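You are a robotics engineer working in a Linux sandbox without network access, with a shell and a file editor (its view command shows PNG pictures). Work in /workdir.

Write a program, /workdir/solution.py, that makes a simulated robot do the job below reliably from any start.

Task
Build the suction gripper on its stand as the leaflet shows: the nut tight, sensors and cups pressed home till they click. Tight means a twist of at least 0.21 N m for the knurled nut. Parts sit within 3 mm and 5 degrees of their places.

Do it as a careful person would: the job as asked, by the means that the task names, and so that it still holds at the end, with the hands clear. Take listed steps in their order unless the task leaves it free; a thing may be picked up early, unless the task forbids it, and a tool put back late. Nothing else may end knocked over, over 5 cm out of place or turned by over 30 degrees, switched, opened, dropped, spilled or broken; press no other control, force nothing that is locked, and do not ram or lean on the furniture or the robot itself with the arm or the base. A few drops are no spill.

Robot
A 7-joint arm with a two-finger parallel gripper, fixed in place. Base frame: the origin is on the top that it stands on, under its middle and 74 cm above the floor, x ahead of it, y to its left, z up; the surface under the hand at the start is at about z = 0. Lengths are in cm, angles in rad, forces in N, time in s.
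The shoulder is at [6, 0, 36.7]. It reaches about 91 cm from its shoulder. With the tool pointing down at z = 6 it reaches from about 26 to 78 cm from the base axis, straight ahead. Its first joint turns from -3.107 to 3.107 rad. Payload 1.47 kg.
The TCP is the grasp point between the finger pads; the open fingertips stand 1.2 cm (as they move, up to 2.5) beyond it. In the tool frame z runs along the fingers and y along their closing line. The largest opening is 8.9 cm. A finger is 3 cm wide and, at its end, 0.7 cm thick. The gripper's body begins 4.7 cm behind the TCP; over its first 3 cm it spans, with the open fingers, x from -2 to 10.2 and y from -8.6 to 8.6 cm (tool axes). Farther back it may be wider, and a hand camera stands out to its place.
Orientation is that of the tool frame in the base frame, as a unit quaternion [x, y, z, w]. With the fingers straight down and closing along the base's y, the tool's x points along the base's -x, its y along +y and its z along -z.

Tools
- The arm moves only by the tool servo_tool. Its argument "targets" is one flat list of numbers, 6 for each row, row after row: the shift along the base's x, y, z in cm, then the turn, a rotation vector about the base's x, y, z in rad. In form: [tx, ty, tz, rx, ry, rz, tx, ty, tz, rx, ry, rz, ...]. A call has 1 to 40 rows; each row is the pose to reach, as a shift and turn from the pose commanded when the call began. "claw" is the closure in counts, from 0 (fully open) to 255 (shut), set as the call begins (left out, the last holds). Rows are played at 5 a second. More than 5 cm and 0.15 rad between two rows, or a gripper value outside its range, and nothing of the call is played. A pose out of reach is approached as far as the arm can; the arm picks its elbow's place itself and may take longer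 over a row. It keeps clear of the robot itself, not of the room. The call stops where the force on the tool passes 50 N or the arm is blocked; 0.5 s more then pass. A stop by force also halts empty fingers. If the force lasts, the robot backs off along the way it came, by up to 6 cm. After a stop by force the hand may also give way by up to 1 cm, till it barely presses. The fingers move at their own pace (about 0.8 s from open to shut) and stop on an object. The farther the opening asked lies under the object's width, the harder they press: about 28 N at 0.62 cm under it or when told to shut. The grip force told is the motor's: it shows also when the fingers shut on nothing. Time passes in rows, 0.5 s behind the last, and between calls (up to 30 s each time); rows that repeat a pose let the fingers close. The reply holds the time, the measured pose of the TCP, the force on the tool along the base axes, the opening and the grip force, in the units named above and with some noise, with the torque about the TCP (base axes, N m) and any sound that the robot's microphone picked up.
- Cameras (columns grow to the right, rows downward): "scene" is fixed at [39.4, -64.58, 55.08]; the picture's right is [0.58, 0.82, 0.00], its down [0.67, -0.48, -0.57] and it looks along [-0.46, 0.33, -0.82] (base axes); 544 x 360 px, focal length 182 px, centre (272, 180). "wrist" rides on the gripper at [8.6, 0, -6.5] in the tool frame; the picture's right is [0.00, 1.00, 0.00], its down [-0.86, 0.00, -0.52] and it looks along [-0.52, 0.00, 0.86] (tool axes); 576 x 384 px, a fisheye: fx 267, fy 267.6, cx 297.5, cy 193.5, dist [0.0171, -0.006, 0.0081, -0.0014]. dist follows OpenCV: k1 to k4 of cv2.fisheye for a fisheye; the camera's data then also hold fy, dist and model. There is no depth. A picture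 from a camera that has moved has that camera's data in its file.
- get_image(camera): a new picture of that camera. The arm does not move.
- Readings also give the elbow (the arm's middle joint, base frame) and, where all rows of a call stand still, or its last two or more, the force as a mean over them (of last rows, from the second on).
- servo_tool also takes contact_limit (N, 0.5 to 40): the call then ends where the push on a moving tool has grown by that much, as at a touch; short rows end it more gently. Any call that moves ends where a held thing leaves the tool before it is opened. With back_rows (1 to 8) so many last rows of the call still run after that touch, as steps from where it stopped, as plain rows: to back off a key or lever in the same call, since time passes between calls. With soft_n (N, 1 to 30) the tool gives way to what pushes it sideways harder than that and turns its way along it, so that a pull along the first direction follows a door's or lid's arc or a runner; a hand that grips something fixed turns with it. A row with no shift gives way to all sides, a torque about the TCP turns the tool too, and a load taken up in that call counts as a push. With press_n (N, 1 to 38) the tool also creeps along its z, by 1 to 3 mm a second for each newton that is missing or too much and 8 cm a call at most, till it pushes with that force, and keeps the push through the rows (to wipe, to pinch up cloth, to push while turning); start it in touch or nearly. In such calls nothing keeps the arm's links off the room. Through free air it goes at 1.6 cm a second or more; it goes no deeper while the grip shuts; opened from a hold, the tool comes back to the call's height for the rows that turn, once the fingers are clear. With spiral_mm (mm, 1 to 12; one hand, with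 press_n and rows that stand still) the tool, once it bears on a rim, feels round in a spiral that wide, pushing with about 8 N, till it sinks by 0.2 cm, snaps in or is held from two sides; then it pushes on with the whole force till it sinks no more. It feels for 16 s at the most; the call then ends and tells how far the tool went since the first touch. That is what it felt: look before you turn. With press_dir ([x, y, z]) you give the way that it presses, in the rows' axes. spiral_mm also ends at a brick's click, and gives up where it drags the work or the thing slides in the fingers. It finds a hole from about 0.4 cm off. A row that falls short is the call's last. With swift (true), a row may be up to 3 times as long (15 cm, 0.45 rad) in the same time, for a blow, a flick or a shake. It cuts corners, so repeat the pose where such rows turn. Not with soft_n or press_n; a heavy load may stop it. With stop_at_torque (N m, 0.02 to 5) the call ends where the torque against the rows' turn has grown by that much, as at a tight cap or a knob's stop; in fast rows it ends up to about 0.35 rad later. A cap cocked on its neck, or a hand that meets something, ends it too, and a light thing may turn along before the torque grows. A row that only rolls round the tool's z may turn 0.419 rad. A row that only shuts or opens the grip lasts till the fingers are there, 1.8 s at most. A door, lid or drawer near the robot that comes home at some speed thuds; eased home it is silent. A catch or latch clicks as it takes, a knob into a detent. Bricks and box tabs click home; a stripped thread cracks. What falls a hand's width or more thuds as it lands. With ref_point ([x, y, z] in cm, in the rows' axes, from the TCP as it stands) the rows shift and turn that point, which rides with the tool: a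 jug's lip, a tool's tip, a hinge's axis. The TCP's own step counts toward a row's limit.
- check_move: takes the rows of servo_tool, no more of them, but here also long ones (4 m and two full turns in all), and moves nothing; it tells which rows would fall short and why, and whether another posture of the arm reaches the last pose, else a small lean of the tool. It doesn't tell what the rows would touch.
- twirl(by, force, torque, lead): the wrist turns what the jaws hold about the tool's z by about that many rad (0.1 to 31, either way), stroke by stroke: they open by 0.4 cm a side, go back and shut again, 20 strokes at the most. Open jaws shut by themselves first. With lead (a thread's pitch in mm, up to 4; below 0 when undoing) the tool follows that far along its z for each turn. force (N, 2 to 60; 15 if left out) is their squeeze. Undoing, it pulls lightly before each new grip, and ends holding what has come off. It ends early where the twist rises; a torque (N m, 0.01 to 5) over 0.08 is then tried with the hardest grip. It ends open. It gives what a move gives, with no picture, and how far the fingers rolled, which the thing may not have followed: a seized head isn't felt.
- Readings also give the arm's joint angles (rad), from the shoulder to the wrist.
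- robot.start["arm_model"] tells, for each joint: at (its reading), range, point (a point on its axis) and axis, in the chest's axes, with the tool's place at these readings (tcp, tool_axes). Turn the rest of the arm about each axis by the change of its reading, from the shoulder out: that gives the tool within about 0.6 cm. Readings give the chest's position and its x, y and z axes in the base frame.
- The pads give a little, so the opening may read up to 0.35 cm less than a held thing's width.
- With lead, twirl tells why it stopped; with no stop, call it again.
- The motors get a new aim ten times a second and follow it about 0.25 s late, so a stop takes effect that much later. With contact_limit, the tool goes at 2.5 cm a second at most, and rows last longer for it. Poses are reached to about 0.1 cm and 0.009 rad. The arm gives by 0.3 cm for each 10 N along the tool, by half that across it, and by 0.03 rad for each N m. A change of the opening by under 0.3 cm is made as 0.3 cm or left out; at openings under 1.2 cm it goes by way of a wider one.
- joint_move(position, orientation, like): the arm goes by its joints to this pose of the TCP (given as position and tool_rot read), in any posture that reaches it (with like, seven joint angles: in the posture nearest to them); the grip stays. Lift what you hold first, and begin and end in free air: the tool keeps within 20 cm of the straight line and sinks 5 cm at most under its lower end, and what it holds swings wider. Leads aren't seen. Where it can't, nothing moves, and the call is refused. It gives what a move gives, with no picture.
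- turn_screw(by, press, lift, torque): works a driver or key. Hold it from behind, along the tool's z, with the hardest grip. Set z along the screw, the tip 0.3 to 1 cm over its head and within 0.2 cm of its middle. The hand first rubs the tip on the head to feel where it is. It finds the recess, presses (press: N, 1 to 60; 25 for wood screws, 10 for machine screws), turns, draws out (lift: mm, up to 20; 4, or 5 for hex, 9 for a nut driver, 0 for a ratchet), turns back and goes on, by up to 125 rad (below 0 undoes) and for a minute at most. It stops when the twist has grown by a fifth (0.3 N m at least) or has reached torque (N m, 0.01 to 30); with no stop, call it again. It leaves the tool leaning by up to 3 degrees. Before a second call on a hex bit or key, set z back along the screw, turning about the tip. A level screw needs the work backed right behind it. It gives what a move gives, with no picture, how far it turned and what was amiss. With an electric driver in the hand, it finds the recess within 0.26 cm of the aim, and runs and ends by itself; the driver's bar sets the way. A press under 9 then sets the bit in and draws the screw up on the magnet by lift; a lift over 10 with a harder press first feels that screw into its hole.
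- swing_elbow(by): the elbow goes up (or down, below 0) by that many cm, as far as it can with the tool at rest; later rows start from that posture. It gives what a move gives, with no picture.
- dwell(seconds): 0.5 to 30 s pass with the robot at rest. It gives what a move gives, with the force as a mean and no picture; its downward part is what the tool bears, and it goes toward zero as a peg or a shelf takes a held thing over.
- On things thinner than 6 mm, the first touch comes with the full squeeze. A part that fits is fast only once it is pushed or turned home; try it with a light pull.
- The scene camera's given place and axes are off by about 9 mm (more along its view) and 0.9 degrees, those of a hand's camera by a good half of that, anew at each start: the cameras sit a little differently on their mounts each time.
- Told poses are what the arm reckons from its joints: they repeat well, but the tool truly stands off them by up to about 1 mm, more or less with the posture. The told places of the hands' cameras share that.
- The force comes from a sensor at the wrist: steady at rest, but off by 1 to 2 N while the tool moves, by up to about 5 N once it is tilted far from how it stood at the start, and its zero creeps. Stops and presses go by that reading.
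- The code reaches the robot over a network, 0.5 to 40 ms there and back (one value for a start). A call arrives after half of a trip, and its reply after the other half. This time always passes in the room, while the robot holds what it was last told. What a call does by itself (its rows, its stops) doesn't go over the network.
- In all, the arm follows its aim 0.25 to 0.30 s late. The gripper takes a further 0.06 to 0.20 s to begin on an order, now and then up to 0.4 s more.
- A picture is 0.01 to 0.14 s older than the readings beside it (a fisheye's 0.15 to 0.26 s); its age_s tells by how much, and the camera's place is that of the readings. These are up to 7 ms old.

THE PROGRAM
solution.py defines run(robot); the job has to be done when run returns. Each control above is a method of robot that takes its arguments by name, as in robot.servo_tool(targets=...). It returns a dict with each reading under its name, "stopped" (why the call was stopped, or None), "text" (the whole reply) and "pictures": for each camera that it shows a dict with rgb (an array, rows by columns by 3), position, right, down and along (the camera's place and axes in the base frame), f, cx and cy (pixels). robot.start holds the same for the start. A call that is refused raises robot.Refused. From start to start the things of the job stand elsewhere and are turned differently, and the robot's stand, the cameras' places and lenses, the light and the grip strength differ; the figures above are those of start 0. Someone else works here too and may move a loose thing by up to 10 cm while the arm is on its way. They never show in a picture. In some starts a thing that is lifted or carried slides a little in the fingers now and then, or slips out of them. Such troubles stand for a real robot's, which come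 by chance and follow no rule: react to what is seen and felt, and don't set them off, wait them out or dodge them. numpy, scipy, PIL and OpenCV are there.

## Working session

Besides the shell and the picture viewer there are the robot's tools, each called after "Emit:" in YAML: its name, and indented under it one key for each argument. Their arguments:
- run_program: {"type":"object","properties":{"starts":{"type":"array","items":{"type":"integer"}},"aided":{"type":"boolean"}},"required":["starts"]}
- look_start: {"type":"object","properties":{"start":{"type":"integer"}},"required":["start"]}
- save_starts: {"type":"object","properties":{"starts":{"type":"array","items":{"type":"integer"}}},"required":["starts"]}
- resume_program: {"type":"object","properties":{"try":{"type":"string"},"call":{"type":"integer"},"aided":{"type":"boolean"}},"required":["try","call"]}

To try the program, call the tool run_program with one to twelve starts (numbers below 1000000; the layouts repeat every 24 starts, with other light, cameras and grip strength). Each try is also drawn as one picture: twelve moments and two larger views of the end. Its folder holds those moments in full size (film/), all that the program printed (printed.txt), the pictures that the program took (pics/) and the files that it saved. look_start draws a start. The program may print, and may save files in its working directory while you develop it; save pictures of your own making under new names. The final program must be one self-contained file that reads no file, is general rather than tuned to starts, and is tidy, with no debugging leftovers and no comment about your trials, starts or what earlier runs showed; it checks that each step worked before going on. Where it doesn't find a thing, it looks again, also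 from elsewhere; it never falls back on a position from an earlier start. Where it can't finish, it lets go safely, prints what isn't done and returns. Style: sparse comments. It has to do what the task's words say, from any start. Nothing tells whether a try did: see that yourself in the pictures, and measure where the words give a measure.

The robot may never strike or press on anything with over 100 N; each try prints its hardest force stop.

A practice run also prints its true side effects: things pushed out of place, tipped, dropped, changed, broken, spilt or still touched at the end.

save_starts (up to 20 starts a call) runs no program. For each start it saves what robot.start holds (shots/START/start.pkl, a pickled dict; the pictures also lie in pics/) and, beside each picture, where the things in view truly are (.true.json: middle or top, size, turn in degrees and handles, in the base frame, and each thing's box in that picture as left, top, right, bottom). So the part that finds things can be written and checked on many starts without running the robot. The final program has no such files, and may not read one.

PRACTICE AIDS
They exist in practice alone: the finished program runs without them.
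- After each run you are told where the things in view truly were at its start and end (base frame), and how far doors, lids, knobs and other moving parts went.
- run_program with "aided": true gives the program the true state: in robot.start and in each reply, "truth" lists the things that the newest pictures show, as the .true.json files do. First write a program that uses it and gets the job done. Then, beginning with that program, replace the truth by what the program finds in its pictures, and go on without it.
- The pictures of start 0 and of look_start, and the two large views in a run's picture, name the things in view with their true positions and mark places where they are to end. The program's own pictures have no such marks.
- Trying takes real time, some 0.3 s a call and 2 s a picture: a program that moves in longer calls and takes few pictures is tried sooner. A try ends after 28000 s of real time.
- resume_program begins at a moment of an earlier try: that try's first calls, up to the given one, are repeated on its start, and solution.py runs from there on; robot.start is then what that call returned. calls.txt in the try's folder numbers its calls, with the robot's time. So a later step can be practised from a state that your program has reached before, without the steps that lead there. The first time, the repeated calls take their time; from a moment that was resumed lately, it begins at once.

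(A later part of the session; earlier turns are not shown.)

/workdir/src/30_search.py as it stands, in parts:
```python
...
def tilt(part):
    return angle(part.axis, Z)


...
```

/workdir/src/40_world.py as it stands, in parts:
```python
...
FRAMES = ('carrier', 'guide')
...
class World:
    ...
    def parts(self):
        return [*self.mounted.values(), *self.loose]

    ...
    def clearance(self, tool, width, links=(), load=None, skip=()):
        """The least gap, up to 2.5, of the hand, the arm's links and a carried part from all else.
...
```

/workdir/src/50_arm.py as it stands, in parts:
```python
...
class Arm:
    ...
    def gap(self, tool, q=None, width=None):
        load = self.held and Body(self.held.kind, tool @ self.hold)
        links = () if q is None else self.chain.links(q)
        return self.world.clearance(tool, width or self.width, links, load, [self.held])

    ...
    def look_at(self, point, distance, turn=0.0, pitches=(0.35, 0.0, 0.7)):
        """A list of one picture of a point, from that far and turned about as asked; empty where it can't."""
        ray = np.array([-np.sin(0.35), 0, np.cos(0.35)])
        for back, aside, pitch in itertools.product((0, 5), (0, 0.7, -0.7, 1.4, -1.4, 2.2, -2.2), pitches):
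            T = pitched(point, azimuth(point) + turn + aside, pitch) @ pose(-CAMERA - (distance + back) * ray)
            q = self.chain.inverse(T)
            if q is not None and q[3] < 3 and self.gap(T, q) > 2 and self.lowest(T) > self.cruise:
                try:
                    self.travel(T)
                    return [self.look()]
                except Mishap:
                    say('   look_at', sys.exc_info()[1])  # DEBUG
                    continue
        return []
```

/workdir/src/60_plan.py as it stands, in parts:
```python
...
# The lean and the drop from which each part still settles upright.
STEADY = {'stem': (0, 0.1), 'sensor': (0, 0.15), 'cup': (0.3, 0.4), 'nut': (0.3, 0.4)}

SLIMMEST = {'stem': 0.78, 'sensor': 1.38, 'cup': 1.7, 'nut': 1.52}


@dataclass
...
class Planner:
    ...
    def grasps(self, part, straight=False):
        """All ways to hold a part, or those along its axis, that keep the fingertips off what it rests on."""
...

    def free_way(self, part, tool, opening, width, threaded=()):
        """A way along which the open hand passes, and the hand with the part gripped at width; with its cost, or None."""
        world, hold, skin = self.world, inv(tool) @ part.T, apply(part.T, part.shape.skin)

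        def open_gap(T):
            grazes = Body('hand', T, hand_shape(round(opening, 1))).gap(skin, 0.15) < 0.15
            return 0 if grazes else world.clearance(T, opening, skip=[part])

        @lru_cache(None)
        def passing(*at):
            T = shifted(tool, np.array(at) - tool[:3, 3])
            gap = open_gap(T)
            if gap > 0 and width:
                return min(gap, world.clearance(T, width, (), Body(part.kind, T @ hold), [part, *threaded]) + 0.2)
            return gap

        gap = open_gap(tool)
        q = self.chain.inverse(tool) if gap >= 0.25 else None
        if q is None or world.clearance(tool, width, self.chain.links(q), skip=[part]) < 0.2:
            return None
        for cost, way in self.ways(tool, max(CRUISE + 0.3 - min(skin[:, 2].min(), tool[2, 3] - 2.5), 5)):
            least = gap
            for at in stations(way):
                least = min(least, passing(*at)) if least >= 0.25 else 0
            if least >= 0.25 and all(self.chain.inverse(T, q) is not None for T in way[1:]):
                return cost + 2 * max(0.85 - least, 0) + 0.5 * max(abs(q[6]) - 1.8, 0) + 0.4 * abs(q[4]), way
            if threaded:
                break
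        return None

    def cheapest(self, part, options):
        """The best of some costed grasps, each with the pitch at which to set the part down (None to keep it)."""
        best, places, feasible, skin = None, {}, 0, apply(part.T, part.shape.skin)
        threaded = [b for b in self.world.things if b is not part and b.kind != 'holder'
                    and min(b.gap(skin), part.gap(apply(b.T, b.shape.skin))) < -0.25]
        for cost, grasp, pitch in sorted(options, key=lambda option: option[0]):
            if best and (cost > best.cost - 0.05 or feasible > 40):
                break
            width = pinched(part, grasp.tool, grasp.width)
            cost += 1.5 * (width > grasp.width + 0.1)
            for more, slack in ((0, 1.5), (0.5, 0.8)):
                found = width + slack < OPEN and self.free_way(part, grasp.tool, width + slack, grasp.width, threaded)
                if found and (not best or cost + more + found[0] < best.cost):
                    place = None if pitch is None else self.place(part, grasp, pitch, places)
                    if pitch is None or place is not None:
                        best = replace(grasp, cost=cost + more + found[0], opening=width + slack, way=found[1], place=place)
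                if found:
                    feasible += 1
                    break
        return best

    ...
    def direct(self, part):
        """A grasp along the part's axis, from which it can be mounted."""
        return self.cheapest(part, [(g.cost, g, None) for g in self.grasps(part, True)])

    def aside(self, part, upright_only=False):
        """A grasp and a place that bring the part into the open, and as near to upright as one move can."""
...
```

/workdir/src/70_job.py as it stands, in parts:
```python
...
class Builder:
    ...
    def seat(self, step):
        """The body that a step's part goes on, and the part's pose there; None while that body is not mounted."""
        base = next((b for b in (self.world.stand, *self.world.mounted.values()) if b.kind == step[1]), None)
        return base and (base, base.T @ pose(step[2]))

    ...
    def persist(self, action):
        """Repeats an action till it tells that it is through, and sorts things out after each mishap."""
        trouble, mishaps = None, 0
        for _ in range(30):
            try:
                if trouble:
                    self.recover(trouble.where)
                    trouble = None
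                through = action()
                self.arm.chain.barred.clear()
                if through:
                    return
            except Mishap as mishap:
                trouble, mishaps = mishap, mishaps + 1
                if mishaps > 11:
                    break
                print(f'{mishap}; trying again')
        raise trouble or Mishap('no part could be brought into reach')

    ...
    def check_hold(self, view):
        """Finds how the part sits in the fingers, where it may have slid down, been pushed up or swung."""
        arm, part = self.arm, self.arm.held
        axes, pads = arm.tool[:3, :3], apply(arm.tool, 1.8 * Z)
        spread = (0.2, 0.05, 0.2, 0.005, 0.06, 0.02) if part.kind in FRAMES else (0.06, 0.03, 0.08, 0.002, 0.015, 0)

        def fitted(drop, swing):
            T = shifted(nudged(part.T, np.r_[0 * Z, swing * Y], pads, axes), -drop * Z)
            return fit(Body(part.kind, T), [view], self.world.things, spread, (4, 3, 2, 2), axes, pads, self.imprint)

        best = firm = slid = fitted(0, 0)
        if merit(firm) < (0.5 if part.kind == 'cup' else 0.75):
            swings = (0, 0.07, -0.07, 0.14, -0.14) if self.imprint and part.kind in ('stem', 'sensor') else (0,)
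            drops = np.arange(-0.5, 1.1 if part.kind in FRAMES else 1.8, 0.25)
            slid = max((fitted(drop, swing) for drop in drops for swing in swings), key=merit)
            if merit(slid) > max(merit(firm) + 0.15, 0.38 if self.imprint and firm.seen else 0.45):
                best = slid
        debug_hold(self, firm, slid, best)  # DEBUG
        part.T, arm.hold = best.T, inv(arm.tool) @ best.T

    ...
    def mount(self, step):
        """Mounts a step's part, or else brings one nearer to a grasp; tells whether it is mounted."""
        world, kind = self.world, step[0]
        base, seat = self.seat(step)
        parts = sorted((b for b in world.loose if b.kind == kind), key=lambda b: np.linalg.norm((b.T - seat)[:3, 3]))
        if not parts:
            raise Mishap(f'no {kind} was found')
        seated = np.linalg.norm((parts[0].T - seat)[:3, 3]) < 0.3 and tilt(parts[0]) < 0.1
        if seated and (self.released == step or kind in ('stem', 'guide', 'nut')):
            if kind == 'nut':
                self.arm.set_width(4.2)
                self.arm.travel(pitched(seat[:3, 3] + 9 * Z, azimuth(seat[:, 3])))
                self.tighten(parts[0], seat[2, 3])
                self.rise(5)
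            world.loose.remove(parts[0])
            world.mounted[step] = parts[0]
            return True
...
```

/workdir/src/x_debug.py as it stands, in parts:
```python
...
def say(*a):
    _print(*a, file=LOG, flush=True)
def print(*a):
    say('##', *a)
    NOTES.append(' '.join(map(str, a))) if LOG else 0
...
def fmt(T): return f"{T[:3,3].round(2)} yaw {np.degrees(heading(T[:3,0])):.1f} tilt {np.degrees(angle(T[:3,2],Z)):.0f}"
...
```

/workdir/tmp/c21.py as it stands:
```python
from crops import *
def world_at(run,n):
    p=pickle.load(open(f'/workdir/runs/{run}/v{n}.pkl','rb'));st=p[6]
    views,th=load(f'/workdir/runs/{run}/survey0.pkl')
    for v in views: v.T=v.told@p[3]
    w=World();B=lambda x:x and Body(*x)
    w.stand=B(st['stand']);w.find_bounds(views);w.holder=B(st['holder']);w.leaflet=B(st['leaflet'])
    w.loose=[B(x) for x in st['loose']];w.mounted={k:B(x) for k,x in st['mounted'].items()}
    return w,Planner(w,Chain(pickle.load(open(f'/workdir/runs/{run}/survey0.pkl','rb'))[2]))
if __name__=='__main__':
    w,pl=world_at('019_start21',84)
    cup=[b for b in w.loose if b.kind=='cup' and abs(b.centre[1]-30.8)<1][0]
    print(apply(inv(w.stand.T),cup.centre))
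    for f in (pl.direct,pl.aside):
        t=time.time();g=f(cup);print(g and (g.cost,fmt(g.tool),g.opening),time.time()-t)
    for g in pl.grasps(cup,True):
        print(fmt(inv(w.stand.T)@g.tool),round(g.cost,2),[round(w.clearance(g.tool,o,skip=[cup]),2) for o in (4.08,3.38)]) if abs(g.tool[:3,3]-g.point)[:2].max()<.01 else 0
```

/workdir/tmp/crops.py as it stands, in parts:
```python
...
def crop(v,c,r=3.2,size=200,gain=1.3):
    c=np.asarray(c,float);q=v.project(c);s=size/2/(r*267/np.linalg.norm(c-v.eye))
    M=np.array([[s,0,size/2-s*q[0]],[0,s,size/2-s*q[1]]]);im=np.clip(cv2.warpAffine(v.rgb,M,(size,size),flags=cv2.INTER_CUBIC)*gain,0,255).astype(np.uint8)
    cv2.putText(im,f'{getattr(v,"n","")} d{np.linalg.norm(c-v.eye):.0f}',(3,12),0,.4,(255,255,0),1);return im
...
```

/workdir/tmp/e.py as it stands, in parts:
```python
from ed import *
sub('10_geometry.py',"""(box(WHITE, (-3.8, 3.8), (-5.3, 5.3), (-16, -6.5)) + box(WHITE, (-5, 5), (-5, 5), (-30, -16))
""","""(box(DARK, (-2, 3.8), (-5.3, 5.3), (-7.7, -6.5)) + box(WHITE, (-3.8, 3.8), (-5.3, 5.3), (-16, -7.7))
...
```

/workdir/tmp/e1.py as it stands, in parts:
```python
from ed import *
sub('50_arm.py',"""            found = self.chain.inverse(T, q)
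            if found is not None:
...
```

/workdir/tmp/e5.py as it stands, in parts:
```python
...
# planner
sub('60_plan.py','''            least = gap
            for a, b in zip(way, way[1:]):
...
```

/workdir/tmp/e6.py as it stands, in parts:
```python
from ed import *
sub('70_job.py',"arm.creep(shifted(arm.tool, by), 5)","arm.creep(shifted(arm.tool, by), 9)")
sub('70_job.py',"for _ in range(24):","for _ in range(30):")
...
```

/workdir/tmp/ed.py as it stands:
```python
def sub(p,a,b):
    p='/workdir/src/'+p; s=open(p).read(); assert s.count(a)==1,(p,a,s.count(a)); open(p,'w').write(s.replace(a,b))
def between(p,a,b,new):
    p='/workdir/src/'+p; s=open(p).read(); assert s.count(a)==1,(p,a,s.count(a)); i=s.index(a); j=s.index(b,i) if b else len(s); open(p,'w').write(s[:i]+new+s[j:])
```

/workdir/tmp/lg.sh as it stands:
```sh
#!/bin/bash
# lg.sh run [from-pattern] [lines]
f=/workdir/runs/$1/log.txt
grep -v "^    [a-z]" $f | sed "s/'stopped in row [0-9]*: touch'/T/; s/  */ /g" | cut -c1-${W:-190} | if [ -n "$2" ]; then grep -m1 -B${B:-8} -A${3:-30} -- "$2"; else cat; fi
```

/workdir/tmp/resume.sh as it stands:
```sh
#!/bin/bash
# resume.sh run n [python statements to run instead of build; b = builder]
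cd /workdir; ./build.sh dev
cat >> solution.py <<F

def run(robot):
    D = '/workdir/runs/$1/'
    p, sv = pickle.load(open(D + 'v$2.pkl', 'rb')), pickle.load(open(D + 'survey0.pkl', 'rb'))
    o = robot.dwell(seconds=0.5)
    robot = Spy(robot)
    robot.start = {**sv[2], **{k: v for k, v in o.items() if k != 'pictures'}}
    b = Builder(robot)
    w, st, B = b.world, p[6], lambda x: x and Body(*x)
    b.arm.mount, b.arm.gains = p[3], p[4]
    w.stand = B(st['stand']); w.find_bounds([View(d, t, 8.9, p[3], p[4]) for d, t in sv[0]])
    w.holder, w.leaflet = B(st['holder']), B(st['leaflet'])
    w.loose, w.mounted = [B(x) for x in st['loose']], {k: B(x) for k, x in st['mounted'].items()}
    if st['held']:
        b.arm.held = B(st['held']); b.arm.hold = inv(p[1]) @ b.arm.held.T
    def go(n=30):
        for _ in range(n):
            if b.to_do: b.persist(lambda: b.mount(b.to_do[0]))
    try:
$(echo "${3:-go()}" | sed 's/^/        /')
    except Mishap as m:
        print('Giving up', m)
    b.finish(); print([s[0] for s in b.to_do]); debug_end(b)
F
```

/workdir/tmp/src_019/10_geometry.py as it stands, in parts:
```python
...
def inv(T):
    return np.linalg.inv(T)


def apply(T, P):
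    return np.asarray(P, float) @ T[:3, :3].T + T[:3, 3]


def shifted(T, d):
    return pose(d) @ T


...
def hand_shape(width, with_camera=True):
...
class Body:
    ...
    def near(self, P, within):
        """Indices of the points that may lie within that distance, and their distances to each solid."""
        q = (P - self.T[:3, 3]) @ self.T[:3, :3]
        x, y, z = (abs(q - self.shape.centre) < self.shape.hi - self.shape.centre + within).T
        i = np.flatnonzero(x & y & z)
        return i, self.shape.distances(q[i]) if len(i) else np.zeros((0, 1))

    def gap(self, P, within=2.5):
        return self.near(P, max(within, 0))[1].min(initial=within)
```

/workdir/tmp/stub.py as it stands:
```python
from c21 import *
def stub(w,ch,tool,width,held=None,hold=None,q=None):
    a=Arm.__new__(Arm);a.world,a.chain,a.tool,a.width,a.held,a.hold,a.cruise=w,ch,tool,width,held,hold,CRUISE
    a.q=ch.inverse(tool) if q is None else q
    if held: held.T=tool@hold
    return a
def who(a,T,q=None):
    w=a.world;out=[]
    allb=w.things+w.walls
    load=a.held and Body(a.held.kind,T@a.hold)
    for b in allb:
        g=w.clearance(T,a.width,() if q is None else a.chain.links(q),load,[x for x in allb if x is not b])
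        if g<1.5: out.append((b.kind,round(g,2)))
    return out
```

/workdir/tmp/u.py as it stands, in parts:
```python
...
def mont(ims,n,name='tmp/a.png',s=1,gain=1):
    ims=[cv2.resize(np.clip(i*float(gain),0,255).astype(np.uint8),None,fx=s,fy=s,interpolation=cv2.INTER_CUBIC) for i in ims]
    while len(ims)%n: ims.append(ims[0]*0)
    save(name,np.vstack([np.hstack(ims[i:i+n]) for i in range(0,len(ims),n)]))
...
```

```bash
cd /workdir; cat src/30_search.py; cat tmp/crops.py tmp/dev.py
```

```text
# ---------------------------------------------------------------- finding things

class Map:
    """The views laid onto a grid over the table, in the axes of a frame."""

    def __init__(self, frame, x, y, step, views, cover=()):
        self.frame, self.step, self.views = frame, step, views
        self.x, self.y = np.meshgrid(np.arange(*x, step), np.arange(*y, step))
        self.points = apply(frame, np.dstack([self.x, self.y, 0 * self.x]))
        self.open = [view.unhidden(cover) for view in views]

    def layer(self, tone, z, unseen=0.0):
        """The mean of a tone over the views that see each point at height z."""
        P = self.points + np.multiply.outer(z, Z)
        total, weight = 0.01 * unseen, 0.01
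        for view, mask in zip(self.views, self.open):
            uv = view.project(P)
            w = view.inside(uv) * view.sample(mask, uv) * 900 / ((P - view.eye) ** 2).sum(2)
            total, weight = total + w * view.sample(view.tones[tone], uv), weight + w
        return (total / weight).astype(np.float32)

    def peaks(self, layer, pattern, radius, turns, count, apart, allowed=True):
        """Where a pattern fits best; pattern(P) gives pairs of a region and its weight."""
        ticks = np.arange(-round(radius / self.step), round(radius / self.step) + 1) * self.step
        P = np.dstack([*np.meshgrid(ticks, ticks), np.zeros((len(ticks),) * 2)]).reshape(-1, 3)
        scores = []
        for turn in turns:
            kernel = sum(w * region / region.sum() for region, w in pattern(apply(pose(turn=-turn * Z), P)))
            scores.append(cv2.filter2D(layer, -1, kernel.reshape(len(ticks), -1).astype(np.float32)))
        best, which, out = np.where(allowed, np.max(scores, 0), 0), np.argmax(scores, 0), []
        while len(out) < count and best.max() > 0.1:
            at = np.unravel_index(best.argmax(), best.shape)
            out.append((best[at], self.frame @ pose((self.x[at], self.y[at], 0), turns[which[at]] * Z)))
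            best[np.hypot(self.x - self.x[at], self.y - self.y[at]) < apart] = 0
        return out


def section(kind, z):
    def pattern(P):
        d = SHAPES[kind].distances(P + z * Z).min(1)
        return (d < 0, 1), ((d > 0.5) & (d < 1.6), -1)
    return pattern


def leaflet_foot(P):
    x, y = abs(P[:, 0]), P[:, 1]
    strip = (y > 0.2) & (y < 1.7)
    return (strip & (x < 21), 1), ((y < -0.2) & (y > -1.7) & (x < 21), -0.6), (strip & (x > 21) & (x < 24), -0.4)


ON_TABLE = (1.5, 1.5, 0.02, 0, 0, 0.12)
ASKEW = (1.5, 1.5, 1.5, 0.2, 0.2, 0.2)
WIDE_SPANS = (8, 6, 4, 3, 2, 2)


def find_flat(kind, grid, tone, z, others, count=3):
    """The best fit of a thing that lies flat on the table and looks the same after half a turn."""
    found = [Body(kind, T) for _, T in grid.peaks(grid.layer(tone, z), section(kind, z - 0.1), 15,
                                                  np.arange(0, np.pi, np.pi / 36), count, 6)]
    for body in found:
        fit(body, nearest_views(grid.views, body.centre, 4), others, ON_TABLE, WIDE_SPANS)
    return max(found, key=lambda b: b.score * min(b.seen, 60), default=None)


def find_askew(kind, grid, tone, others):
    """Fits of a frame that has come to rest at any height and tilt, from a random search through the tone."""
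    volume = np.pad(np.dstack([grid.layer(tone, z) for z in np.arange(0, 15, grid.step)]).swapaxes(0, 1), 1)
    corner = np.array([grid.x.min(), grid.y.min(), 0]) - grid.step
    P = np.array(list(itertools.product(np.arange(-8, 8.1), np.arange(-7, 7.1), [0.0])))
    (inside, _), (outside, _) = section(kind, 0.4)(P)
    weights = (inside / inside.sum() - outside / outside.sum())[inside | outside]
    random, count, odds = np.random.default_rng(0), 40000, volume.ravel().astype(float) ** 6 + 1e-12
    R = Rotation.from_euler('ZYZ', random.random((count, 3)) ** (1, 2, 1) * (2 * np.pi, np.pi / 2, np.pi))
    cells = np.unravel_index(random.choice(odds.size, count, p=odds / odds.sum()), volume.shape)
    at = corner + grid.step * np.column_stack(cells) - R.apply(random.choice(P[inside], count))
    for spread in (1, 0.8, 0.6, 0.4, 0.3, 0.2, 0):
        Q = P[inside | outside] @ R.as_matrix().swapaxes(1, 2) + at[:, None]
        score = ndimage.map_coordinates(volume, ((Q - corner) / grid.step).T, order=1).T @ weights
        best = np.repeat(np.argsort(-score)[:300], 20)
        jitter = spread * random.normal(size=(len(best), 6)) * (np.arange(len(best)) % 20 > 0)[:, None]
        at, R = at[best] + jitter[:, :3], Rotation.from_rotvec(0.15 * jitter[:, 3:]) * R[best]
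    starts = []
    for T in (grid.frame @ pose(p, turn) @ pose(-0.4 * Z) for p, turn in zip(at[::20], R[::20].as_rotvec())):
        if len(starts) < 4 and all(np.linalg.norm((T - U)[:3, 3]) + 5 * angle(T[:3, 2], U[:3, 2]) > 1.5 for U in starts):
            starts.append(T)
    return [fit(Body(kind, T), nearest_views(grid.views, T[:3, 3], 5), others, ASKEW, (12, 10, 8, 6, 4, 3, 2, 2))
            for T in starts]


def turned_over(frame, views, others):
    T = frame.T @ pose(2 * frame.shape.half[0, 2] * Z, np.pi * X)
    return fit(Body(frame.kind, T), nearest_views(views, frame.centre, 4), others, (0.3, 0.3, 0.3, 0.02, 0.02, 0.02))


def face_checked(guide, views, others):
    """The guide, turned over where the red round its two large holes tells so: on top, dark grommets cover it."""
    agreement = 0
    for view, (x, y) in itertools.product(views, GROMMETS):
        facing = unit(apply(inv(guide.T), view.eye) - (x, y, 0.4))[2]
        P = np.vstack([ring(r, 0.9 * (facing > 0), 12, (x, y + along)) for r, along in ((0.85, 0), (0.4, 2.2), (0.4, -2.2))])
        uv = view.project(apply(guide.T, P))[None]
        hole, *bar = view.sample(view.tones[SCARLET], uv).reshape(3, -1).mean(1)
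        if min(bar) > 0.7 and view.inside(uv).all() and view.shows(apply(guide.T, (x, y, 0.4))):
            agreement += ramp(abs(facing), 0.5, 0.8) * np.sign(facing) * (0.65 - hole / min(bar))
    return turned_over(guide, views, others) if agreement < -0.1 else guide


def find_leaflet(frame, views):
    grid = Map(frame, (-40, 40), (0, 36), 0.5, views)
    found = grid.peaks(grid.layer(SOLID, 0.4, 0.5), leaflet_foot, 25, np.arange(-0.2, 0.21, 0.02), 1, 5,
                       (abs(grid.x) < 10) & (grid.y > 10) & (grid.y < 26))
    score, T = found[0] if found else (0, frame @ pose(17 * Y))
    leaflet = Body('leaflet', T @ pose(turn=(np.pi / 2 - 0.47) * X))
    leaflet.score = score
    return leaflet


def find_stand(views):
    """The stand as the newest view shows it, with its y toward the leaflet."""
    plinth = [Body('plinth', np.eye(4))]
    stand = find_flat('stand', Map(np.eye(4), (-50, 85), (-85, 85), 0.5, views[-1:], plinth), SOLID, 1.0, plinth, 5)
    if stand and merit(stand) < 0.55:
        stand = max((fit(Body('stand', stand.T @ pose(turn=turn * Z)), views[-1:], plinth, ON_TABLE, WIDE_SPANS)
                     for turn in np.arange(12) * np.pi / 12), key=merit)
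    if stand:
        stand.T = max(stand.T, stand.T @ pose(turn=np.pi * Z), key=lambda T: find_leaflet(T, views).score)
    return stand


def unvisited(views):
    """A point well within the table and in easy reach, far from where the camera has been."""
    grid = Map(np.eye(4), (-50, 85), (-85, 85), 2, views)
    table = ndimage.binary_closing(grid.layer(SOLID, 0, 1) < 0.35, iterations=4)
    room = grid.step * ndimage.distance_transform_edt(table)
    reach = np.linalg.norm((grid.points - SHOULDER)[..., :2], axis=2)
    distance = np.min([np.linalg.norm((grid.points - view.eye)[..., :2], axis=2) for view in views], 0)
    value = np.minimum(room, 14) - np.maximum(abs(reach - 48) - 10, 0) + 0.1 * distance
    return grid.points.reshape(-1, 3)[value.argmax()]


def nearest_views(views, point, count):
    return sorted((v for v in views if v.shows(point)), key=lambda v: np.linalg.norm(v.eye - point))[:count]


# Each small part's tone, where that lies along its axis, and the tilts at which the part comes to rest.
LOOKS = {'stem': (YELLOW, 1.62, (0, 1.69)), 'sensor': (ORANGE, 2.7, (0, 1.66, 1.29, np.pi)),
         'cup': (BLACK, 1.2, (0, 1.34, np.pi)), 'nut': (LIGHT, 1.1, (0, np.pi / 2, np.pi))}


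def mark(part):
    return apply(part.T, LOOKS[part.kind][1] * Z) if part.kind in LOOKS else part.centre


def tilt(part):
    return angle(part.axis, Z)


def resting(kind, at, lean=0.0, turn=0.0):
    """A part that rests on the level of at, with its toned middle above it."""
    part = Body(kind, pose(turn=turn * Z) @ pose(turn=lean * Y))
    part.T[:3, 3] = at - (*mark(part)[:2], apply(part.T, part.shape.skin)[:, 2].min())
    return part


def settled(part):
    """The pose into which a part sinks when it is let go on the table."""
    rest = min(LOOKS[part.kind][2] if part.kind in LOOKS else (0, np.pi / 2, np.pi), key=lambda lean: abs(lean - tilt(part)))
    T = nudged(part.T, np.r_[0 * Z, (rest - tilt(part)) * unit(np.cross(Z, part.axis))], mark(part))
    return shifted(T, -apply(T, part.shape.skin)[:, 2].min() * Z)


def spot(P):
    return (r < 0.6, 1), ((r > 1.7) & (r < 2.3), -0.8)


def rim(P):
    return ((r > 1.15) & (r < 1.5), 1), ((r > 0.7) & (r < 1.0), -0.6), ((r > 1.8) & (r < 2.2), -0.4)


def dot(P):
    return (r < 0.4, 1), ((r > 0.7) & (r < 1.2), -1)


def clues(kind):
    """What gives a part away: a tone, its pattern and its height."""
    tone, _, leans = LOOKS[kind]
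    spots = [(tone, spot, mark(resting(kind, 0 * Z, lean))[2]) for lean in leans[:2]]
    return spots + {'nut': [(HOLE, dot, 1.5), (EDGE, rim, 1.4)], 'cup': [(EDGE, rim, 2.2)]}.get(kind, [])


def bedding(part, others):
    """The gap between a part and what is nearest to it; below zero where it would be sunk in."""
    skin = apply(part.T, part.shape.skin)
    return min(skin[:, 2].min(), *(b.gap(skin) for b in others if b is not part))


def shaft_turns(at, views):
    """The two likeliest headings of a lying stem's shaft, from its collar."""
    turns = np.arange(120) * np.pi / 60
    strips = [(x, y, 0.7 - 0.11 * x) for y in (0, -0.8, 0.8) for x in np.arange(1.2, 4.5, 0.3)]
    P = at + np.array([apply(pose(turn=turn * Z), strips) for turn in turns])
    tone = sum((view.sample(view.tones[SOLID], view.project(P)) for view in views), 0 * P[..., 0])
    ridge = ndimage.gaussian_filter1d(tone.reshape(len(turns), 3, -1).mean(2) @ (1, -0.5, -0.5), 1, mode='wrap')
    peaks = np.where(ridge == ndimage.maximum_filter1d(ridge, 15, mode='wrap'), ridge, -9)
    return turns[np.argsort(-peaks)[:2]]


def best_rest(kind, at, views, others):
    """Tries each way in which the part can rest near a point."""
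    def settle(start, spread, spans=(6, 4, 3, 2)):
        return fit(start, views, others, spread, spans)

    def value(part):
        return merit(part) + min(bedding(part, others) + 0.2, 0)

    views, found = nearest_views(views, at, 4), []
    for lean in LOOKS[kind][2]:
        lying = np.sin(lean) > 0.1
        for turn in np.arange(0, 6.28, np.pi / 3) if lying else [0]:
            found.append(settle(resting(kind, at, lean, turn), (0.5, 0.5, 0.03, 0, 0, 0.5 * lying)))
        for turn in shaft_turns(at, views) if lying and kind == 'stem' else ():
            found.append(settle(resting(kind, at, lean, turn), (0.3, 0.3, 0.03, 0, 0, 0.02)))
        if found[0].score > 0.85:
            break
    best = max(found, key=value)
    if 0.2 < best.score < 0.65:
        starts = [Body(kind, shifted(b.T, d)) for b in {best, found[0]} for d in ring(0.6, n=5)]
        best = max([best] + [settle(b, (0.5, 0.5, 0.03, 0, 0, 0.3 * (np.sin(tilt(b)) > 0.1))) for b in starts], key=value)
    found.sort(key=merit, reverse=True)
    if found[0].score > 0.25 and value(best) < 0.65 and len(views) > 1:
        starts = [Body(kind, b.T) for b in {best, *found[:3]}]
        starts += [resting(kind, at * (1, 1, 0) + max(at[2] - 1, 0.2) * Z, 0.45, k * np.pi / 2) for k in range(4)]
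        leaning = max((settle(b, (0.5, 0.5, 0.4, 0.25, 0.25, 0.25), (6, 4, 3, 3, 2, 2)) for b in starts), key=value)
        if value(leaning) > value(best) + 0.12:
            return leaning
    return best


def merit(part):
    return part.score * part.seen / (part.seen + 5) - 0.04 * (tilt(part) > 0.1)
from det import *
def V(run,n):
    p=pickle.load(open(f'/workdir/runs/{run}/v{n}.pkl','rb')); v=View(*p[:5]); v.n=n; v.truth=p[5]; return v
def allv(run,a=0,b=9999):
    ns=sorted(int(f.split('/v')[-1][:-4]) for f in glob.glob(f'/workdir/runs/{run}/v*.pkl'))
    return [V(run,n) for n in ns if a<=n<=b]
def crop(v,c,r=3.2,size=200,gain=1.3):
    c=np.asarray(c,float);q=v.project(c);s=size/2/(r*267/np.linalg.norm(c-v.eye))
    M=np.array([[s,0,size/2-s*q[0]],[0,s,size/2-s*q[1]]]);im=np.clip(cv2.warpAffine(v.rgb,M,(size,size),flags=cv2.INTER_CUBIC)*gain,0,255).astype(np.uint8)
    cv2.putText(im,f'{getattr(v,"n","")} d{np.linalg.norm(c-v.eye):.0f}',(3,12),0,.4,(255,255,0),1);return im
if __name__=='__main__':
    ims=[]
    for run,a,b,c,g in (('017_start6',0,55,(43.4,22.3,2.1),2),('017_start10',0,80,(57.6,-10.1,2.1),2),('017_start6',0,81,(65.7,22.9,2.4),1),('017_start4',248,300,(61.8,14.9,2.4),1)):
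        vs=allv(run,a,b);vs=nearest_views(vs,np.array(c),6);ims+=[crop(v,c,gain=g) for v in vs]
    mont(ims,6,'/workdir/tmp/o.png')
import sys,glob,pickle,json,time
sys.path.insert(0,'/workdir/tmp')
from u import mont,save
for _f in sorted(glob.glob('/workdir/src/[1-8]*.py')): exec(compile(open(_f).read(),_f,'exec'))
MOUNT0=from_axes([8.6,0,-6.5],[0,1,0],[-.518,0,.855])
def oldview(f,mount=None,width=8.9):
    c=pickle.load(open(f,'rb'))['pictures']['wrist'];T=from_axes(c['position'],c['right'],c['along'])
    return View(c,T@inv(MOUNT0),width,mount)
def overlay(v,bodies,others=(),s=3,crop=None,gain=1.3):
    im=cv2.resize(np.clip(v.rgb*gain,0,255).astype(np.uint8),None,fx=s,fy=s,interpolation=cv2.INTER_CUBIC)
    for b in bodies:
        m=Match(v,b,list(others))
        if not len(m.P): continue
        m.search(2)
        for q,o,w in zip(v.project(apply(b.T,m.P)),m.offset,m.weight):
            q=(q+.5)*s-.5
            cv2.circle(im,(int(round(q[0])),int(round(q[1]))),1,(0,255,0) if abs(o)<.8 and w>.5 else (255,0,255),-1)
    if crop is not None:
        c,r=crop;q=(v.project(np.asarray(c,float))+.5)*s
        im=cv2.getRectSubPix(im,(2*r,2*r),(float(q[0]),float(q[1])))
    return im
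def dims(items):
    """items: list of (body, views, others); joint LSQ over face offsets and per-body planar poses"""
    sh=items[0][0].shape;ns=len(sh.mid);nm=len(sh.marks);rows=[];rs=[];ws=[];nb=len(items)
    N=ns*6+nm*2+3*nb
    for k,(b,views,others) in enumerate(items):
      for m in matches([b],views,others):
        m.search(3);r=m.misses(b.T);P=m.P.copy();G=[]
        for a in np.eye(3):
            m.P=P+1e-3*a;G.append((m.misses(b.T)-r)/1e-3)
        G=np.array(G).T;d=abs(sh.distances(P));d+=(sh.material[None]!=m.material[:,None])*9
        for n,(p,g) in enumerate(zip(P,G)):
            J=np.zeros(N);mk=[j for j,(x,y,z,rr,_) in enumerate(sh.marks) if abs(np.linalg.norm(p-(x,y,z))-rr)<1e-4 and abs(p[2]-z)<1e-4]
            if mk:
                j=mk[0];J[ns*6+2*j]=g@unit(p-sh.marks[j][:3]);J[ns*6+2*j+1]=g[2]
            else:
                i=d[n].argmin();q=p-sh.mid[i];h=sh.half[i];f=(q[2]/h[2]+1)/2
                if sh.round[i]:
                    e=g@unit(q*[1,1,0])
                    if sh.slope[i]: J[i*6]=e*(1-f);J[i*6+1]=e*f
                    else: J[i*6]=e
                else:
                    for a in (0,1):
                        if abs(abs(q[a])-h[a])<1e-4:
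                            if abs(sh.mid[i][a])<1e-6: J[i*6+2*a]=g[a]*np.sign(q[a])
                            else: J[i*6+2*a+int(q[a]>0)]=g[a]
                J[i*6+4]=g[2]*(1-f)*(sh.mid[i][2]-h[2]>.01);J[i*6+5]=g[2]*f
            gw=b.T[:3,:3]@g;J[N-3*k-3:N-3*k]=gw[0],gw[1],g@np.cross(Z,p)
            rows.append(J);rs.append(r[n]);ws.append(m.weight[n])
    J=np.array(rows);r=np.array(rs);w0=np.array(ws);x=np.zeros(N)
    for sc in (2,2,1,1,.7,.7,.7):
        w=w0/(1+((r+J@x)/sc)**2)**2;H=J.T@(w[:,None]*J)+np.eye(N)*10;x=-np.linalg.solve(H,J.T@(w*r))
    sd=np.sqrt(np.diag(np.linalg.inv(H)))
    f=lambda v,j: f'{v+x[j]:.2f}' + ('' if sd[j]<.03 else '?' if sd[j]<.08 else '??')
    for i in range(ns):
        c,h=sh.mid[i],sh.half[i];j=i*6
        if sh.round[i]: s='r '+(f(h[0]-sh.slope[i]*h[2],j)+' '+f(h[0]+sh.slope[i]*h[2],j+1) if sh.slope[i] else f(h[0],j))
        else: s=' '.join('xy'[a]+' '+(f(h[a],j+2*a) if abs(c[a])<1e-6 else f(c[a]-h[a],j+2*a)+'..'+f(c[a]+h[a],j+2*a+1)) for a in (0,1))
        print('  ',s,'z',f(c[2]-h[2],j+4),f(c[2]+h[2],j+5))
    for j,mk in enumerate(sh.marks): print('   mark r',f(mk[3],ns*6+2*j),'z',f(mk[2],ns*6+2*j+1),end=';')
    print()
```

```bash
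cd /workdir/tmp; export OMP_NUM_THREADS=1 OPENBLAS_NUM_THREADS=1; cat > c38.py <<'E'
from stub import *
for n in (339,369,434):
    w,pl=world_at('031_start38',n)
    g=[b for b in w.loose if b.kind=='guide'][0]; skin=apply(g.T,g.shape.skin)
    print(n,fmt(inv(w.stand.T)@g.T),[(b.kind,round(min(b.gap(skin),g.gap(apply(b.T,b.shape.skin))),2)) for b in w.things if b is not g and b.gap(skin)<1])
    t=time.time();d=pl.direct(g);a=pl.aside(g);print(d and d.cost,a and a.cost,time.time()-t)
    gs=list(pl.grasps(g));ok=[x for x in gs if w.clearance(x.tool,x.width+.8,skip=[g])>=.25]
    print(len(gs),len(ok),[(apply(inv(g.T),x.point).round(1).tolist(),round(x.cost,2)) for x in sorted(ok,key=lambda x:x.cost)[:5]])
ims=[crop(V('031_start38',n),(33,3,9),10,400) for n in (339,358,369)]
mont(ims,3,'/workdir/tmp/o.png')
E
python3 c38.py; W=260 B=0 ./lg.sh 031_start38 "seen@339" 3; sed -n 339,346p ../runs/031_start38/calls.txt | cut -c1-200
```

```text
339 [-1.21  2.43 10.5 ] yaw -3.7 tilt 34 [('stand', np.float64(0.09)), ('carrier', np.float64(0.05)), ('stem', np.float64(-0.4)), ('stem', np.float64(0.31)), ('stem', np.float64(-0.29))]
None 2.6534849572709502 0.9671387672424316
2694 1107 [([5.5, 4.2, 0.6], np.float64(1.15)), ([5.5, 4.2, 0.2], np.float64(1.15)), ([-5.5, 4.2, 0.2], np.float64(1.21)), ([-5.5, 4.2, 0.6], np.float64(1.21)), ([5.5, 4.2, 0.6], np.float64(1.21))]
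369 [-1.56  2.31  8.6 ] yaw -175.7 tilt 0 [('stand', np.float64(0.23)), ('carrier', np.float64(0.03)), ('stem', np.float64(0.1)), ('stem', np.float64(0.01)), ('stem', np.float64(0.66)), ('stem', np.float64(0.01))]
None None 3.0069849491119385
408 180 [([-5.5, -4.2, 0.6], np.float64(1.03)), ([-0.0, -0.0, 0.6], np.float64(1.05)), ([5.5, 4.2, 0.6], np.float64(1.06)), ([-5.5, 4.2, 0.6], np.float64(1.07)), ([-0.0, -0.0, 0.6], np.float64(1.07))]
434 [-1.67  3.32  8.64] yaw 19.1 tilt 1 [('carrier', np.float64(0.67)), ('stem', np.float64(-0.13)), ('stem', np.float64(0.07)), ('stem', np.float64(-0.11))]
None None 4.035079002380371
470 278 [([-0.0, -0.0, 0.6], np.float64(0.26)), ([-0.0, -0.0, 0.6], np.float64(0.32)), ([-0.0, -0.0, 0.6], np.float64(0.44)), ([-0.0, -0.0, 0.6], np.float64(0.44)), ([-0.0, -0.0, 0.6], np.float64(0.5))]
 seen@339 [34.03 3.18 10.49] yaw -93.8 tilt 34 score 0.92 152 err [ 0.1 -0.1 0. ] T33 Y-94.0
 width 0.0
## the grip on the guide failed; trying again
 |348 554.0 [34.1, 2.31, 19.86] F [0.3, -0.4, -0.7] w 8.87 ['out of reach, approached as far as the arm can: row 1']
339 539.9 s get_image
340 542.6 s servo_tool
341 543.6 s servo_tool
342 544.9 s servo_tool
343 546.1 s servo_tool
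344 547.4 s servo_tool
345 548.8 s servo_tool
346 550.1 s servo_tool
```

View /workdir/tmp/o.png

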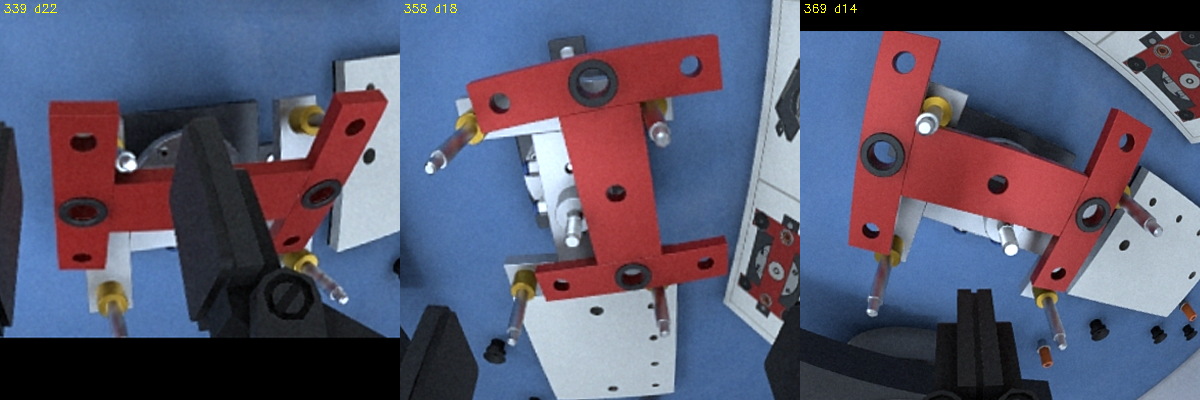

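```bash
cd /workdir/tmp; export OMP_NUM_THREADS=1 OPENBLAS_NUM_THREADS=1; cat > e40.py <<'E'
from ed import *
sub('10_geometry.py','''        return self.near(P, max(within, 0))[1].min(initial=within)
''','''        return self.near(P, max(within, 0))[1].min(initial=within)

    def gap_to(self, other):
        return min(a.gap(apply(b.T, b.shape.skin)) for a, b in ((self, other), (other, self)))
''')
between('60_plan.py','    def free_way(','        gap = open_gap(tool)\n','''    def free_way(self, part, tool, opening, width, touching=()):
        """A way along which the open hand passes, and the hand with the part gripped at width; with its cost, or None.

        The part may slide straight up along what it touches; those are pairs of a body and its gap."""
        world, hold, skin = self.world, inv(tool) @ part.T, apply(part.T, part.shape.skin)

        def open_gap(T):
            grazes = Body('hand', T, hand_shape(round(opening, 1))).gap(skin, 0.15) < 0.15
            return 0 if grazes else world.clearance(T, opening, skip=[part])

        @lru_cache(None)
        def passing(*at):
            T = shifted(tool, np.array(at) - tool[:3, 3])
            gap, load = open_gap(T), Body(part.kind, T @ hold)
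            if gap <= 0 or not width:
                return gap
            guides = touching if np.allclose(at[:2], tool[:2, 3]) else ()
            if any(was > THREADED and load.gap_to(b) < min(was, 0) - 0.2 for b, was in guides):
                return 0
            return min(gap, world.clearance(T, width, (), load, [part] + [b for b, _ in guides]) + 0.2)

''')
sub('60_plan.py','''            if threaded:
                break
''','''            if any(was <= THREADED for _, was in touching):
                break
''')
between('60_plan.py','        best, places, feasible, skin =','        for cost, grasp, pitch in sorted','''        best, places, feasible = None, {}, 0
        gaps = ((b, part.gap_to(b)) for b in self.world.things if b is not part and b.kind != 'holder')
        touching = [(b, gap) for b, gap in gaps if gap < 0.2]
''')
sub('60_plan.py','grasp.width, threaded)','grasp.width, touching)')
sub('60_plan.py','''STEADY = {'stem': (0, 0.1), 'sensor': (0, 0.15), 'cup': (0.3, 0.4), 'nut': (0.3, 0.4)}

SLIMMEST = {'stem': 0.78, 'sensor': 1.38, 'cup': 1.7, 'nut': 1.52}
''','''STEADY = {'stem': (0, 0.1), 'sensor': (0, 0.15), 'cup': (0.3, 0.4), 'nut': (0.3, 0.4)}
SLIMMEST = {'stem': 0.78, 'sensor': 1.38, 'cup': 1.7, 'nut': 1.52}
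# The shapes have no holes, so a gap below this tells that one thing passes through the other.
THREADED = -0.25
''')
E
python3 e40.py; python3 c38.py | cut -c1-200
```

```text
339 [-1.21  2.43 10.5 ] yaw -3.7 tilt 34 [('stand', np.float64(0.09)), ('carrier', np.float64(0.05)), ('stem', np.float64(-0.4)), ('stem', np.float64(0.31)), ('stem', np.float64(-0.29))]
None 2.4874054283467473 0.7986223697662354
2694 1107 [([5.5, 4.2, 0.6], np.float64(1.15)), ([5.5, 4.2, 0.2], np.float64(1.15)), ([-5.5, 4.2, 0.2], np.float64(1.21)), ([-5.5, 4.2, 0.6], np.float64(1.21)), ([5.5, 4.2, 0.6], np.float64(1.21))]
369 [-1.56  2.31  8.6 ] yaw -175.7 tilt 0 [('stand', np.float64(0.23)), ('carrier', np.float64(0.03)), ('stem', np.float64(0.1)), ('stem', np.float64(0.01)), ('stem', np.float64(0.66)), ('stem', np.fl
2.021797048461667 1.799572467437209 0.5936233997344971
408 180 [([-5.5, -4.2, 0.6], np.float64(1.03)), ([-0.0, -0.0, 0.6], np.float64(1.05)), ([5.5, 4.2, 0.6], np.float64(1.06)), ([-5.5, 4.2, 0.6], np.float64(1.07)), ([-0.0, -0.0, 0.6], np.float64(1.07))]
434 [-1.67  3.32  8.64] yaw 19.1 tilt 1 [('carrier', np.float64(0.67)), ('stem', np.float64(-0.13)), ('stem', np.float64(0.07)), ('stem', np.float64(-0.11))]
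1.7719437064394423 1.1077489974178896 0.7780489921569824
470 278 [([-0.0, -0.0, 0.6], np.float64(0.26)), ([-0.0, -0.0, 0.6], np.float64(0.32)), ([-0.0, -0.0, 0.6], np.float64(0.44)), ([-0.0, -0.0, 0.6], np.float64(0.44)), ([-0.0, -0.0, 0.6], np.float64(0.5)
```

```bash
cd /workdir/tmp; cat > e41.py <<'E'
from ed import *
sub('70_job.py','''        seated = np.linalg.norm((parts[0].T - seat)[:3, 3]) < 0.3 and tilt(parts[0]) < 0.1
        if seated and (''','''        in_line = kind not in FRAMES or abs(parts[0].T[:3, 0] @ seat[:3, 1]) < 0.1
        seated = np.linalg.norm((parts[0].T - seat)[:3, 3]) < 0.3 and tilt(parts[0]) < 0.1 and in_line
        if seated and (''')
sub('70_job.py','best = firm = slid = fitted(0, 0)','best = firm = fitted(0, 0)\n        slid = firm  # DEBUG')
sub('50_arm.py','''                except Mishap:
                    say('   look_at', sys.exc_info()[1])  # DEBUG
                    continue
''','''                except Mishap as mishap:
                    print(f'{mishap}; looking from elsewhere')
''')
E
python3 e41.py; ./resume.sh 031_start38 434 'b.arm.set_width(OPEN); b.rise(3); go(2)'; grep -n "look_at(" ../src/*.py | cut -c1-150
```

```text
../src/50_arm.py:243:    def look_at(self, point, distance, turn=0.0, pitches=(0.35, 0.0, 0.7)):
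../src/70_job.py:72:                views += arm.look_at(stand.T[:3, 3], 44, turn)
../src/70_job.py:76:            views += arm.look_at(unvisited(views), 46, -turn)
../src/70_job.py:95:                for view in self.arm.look_at(apply(self.world.stand.T, (x, y, 0)), distance, wrap(turn + turned))]
../src/70_job.py:99:        return [view for turn in turns for view in self.arm.look_at(point, distance, turn, (0, 0.7, 0.35))]
../src/70_job.py:114:                    views += self.arm.look_at(apply(world.stand.T, at), 22, wrap(1.26 * k + self.searches) / 2, (0.7, 0.35))
../src/70_job.py:443:            views += [arm.look()] if turn is None else arm.look_at(part.centre, 19, turn, (0, 0.35))
../src/exp6.py:12:    views.append(arm.look_at(world.stand.centre * (1, 1, 0), 44))
../src/exp6.py:17:        v = arm.look_at(apply(world.stand.T, (x, y, 0)), 32)
```

Emit:
resume_program:
  try: "031_start38"
  call: 434
  aided: true

```text
start 38: the program ran to its end; ended at 1190 s after 140 calls; force stops 1, the hardest at 54 N; side effects: none; picture: runs/032_start38/film.png
truly, at the start (base frame, cm): carrier frame middle [18.8, 14.3, 1.2], turned 8.0 degrees; guide frame middle [31.2, 39.9, 0.5], turned -129.0 degrees; cup stem middle [38.0, 5.4, 3.2], turned -21.0 degrees; cup stem middle [18.5, -25.0, 3.2], turned 81.0 degrees; cup stem middle [43.8, -23.1, 3.2], turned 74.0 degrees; cup stem middle [39.0, -3.7, 3.2], turned 175.0 degrees; suction cup middle [32.1, 7.1, 2.1], turned -154.0 degrees; suction cup middle [33.7, -2.7, 2.1], turned -152.0 degrees; suction cup middle [19.0, -33.8, 1.1], turned -9.0 degrees; suction cup middle [18.2, -20.0, 1.1], turned 63.0 degrees; board sensor middle [13.0, -14.2, 2.0], turned -32.0 degrees; board sensor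 middle [25.5, -33.4, 2.0], turned 129.0 degrees; knurled nut middle [34.7, -34.4, 0.8], turned 137.0 degrees; leaflet middle [54.4, 4.7, 13.3], turned -95.0 degrees
truly, at the end (base frame, cm): carrier frame middle [31.5, 2.0, 7.4], turned 89.0 degrees; guide frame middle [31.6, 2.0, 9.1], turned -92.0 degrees; cup stem middle [27.2, -3.4, 9.4], turned -123.0 degrees; cup stem middle [27.4, 7.6, 9.4], turned 76.0 degrees; cup stem middle [35.8, 7.4, 9.4], turned 44.0 degrees; cup stem middle [35.6, -3.6, 9.4], turned 122.0 degrees; suction cup middle [8.5, 45.1, 1.1], turned 2.0 degrees; suction cup middle [19.0, -33.8, 1.1], turned -9.0 degrees; suction cup middle [18.2, -20.0, 1.1], turned 63.0 degrees; board sensor middle [13.0, -14.2, 2.0], turned -32.0 degrees; board sensor middle [25.5, -33.4, 2.0], turned 129.0 degrees; knurled nut middle [31.5, 2.0, 10.1], turned 86.0 degrees; leaflet middle [54.4, 4.7, 13.3], turned -95.0 degrees; parts holder middle [30.5, -21.0, 0.8], turned -90.0 degrees
the way to the guide is blocked; trying again | the way to the guide is blocked; trying again | ['sensor', 'sensor', 'cup', 'cup', 'cup', 'cup'] [139 calls, 26 pictures, 777 s, cpu 7]
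```

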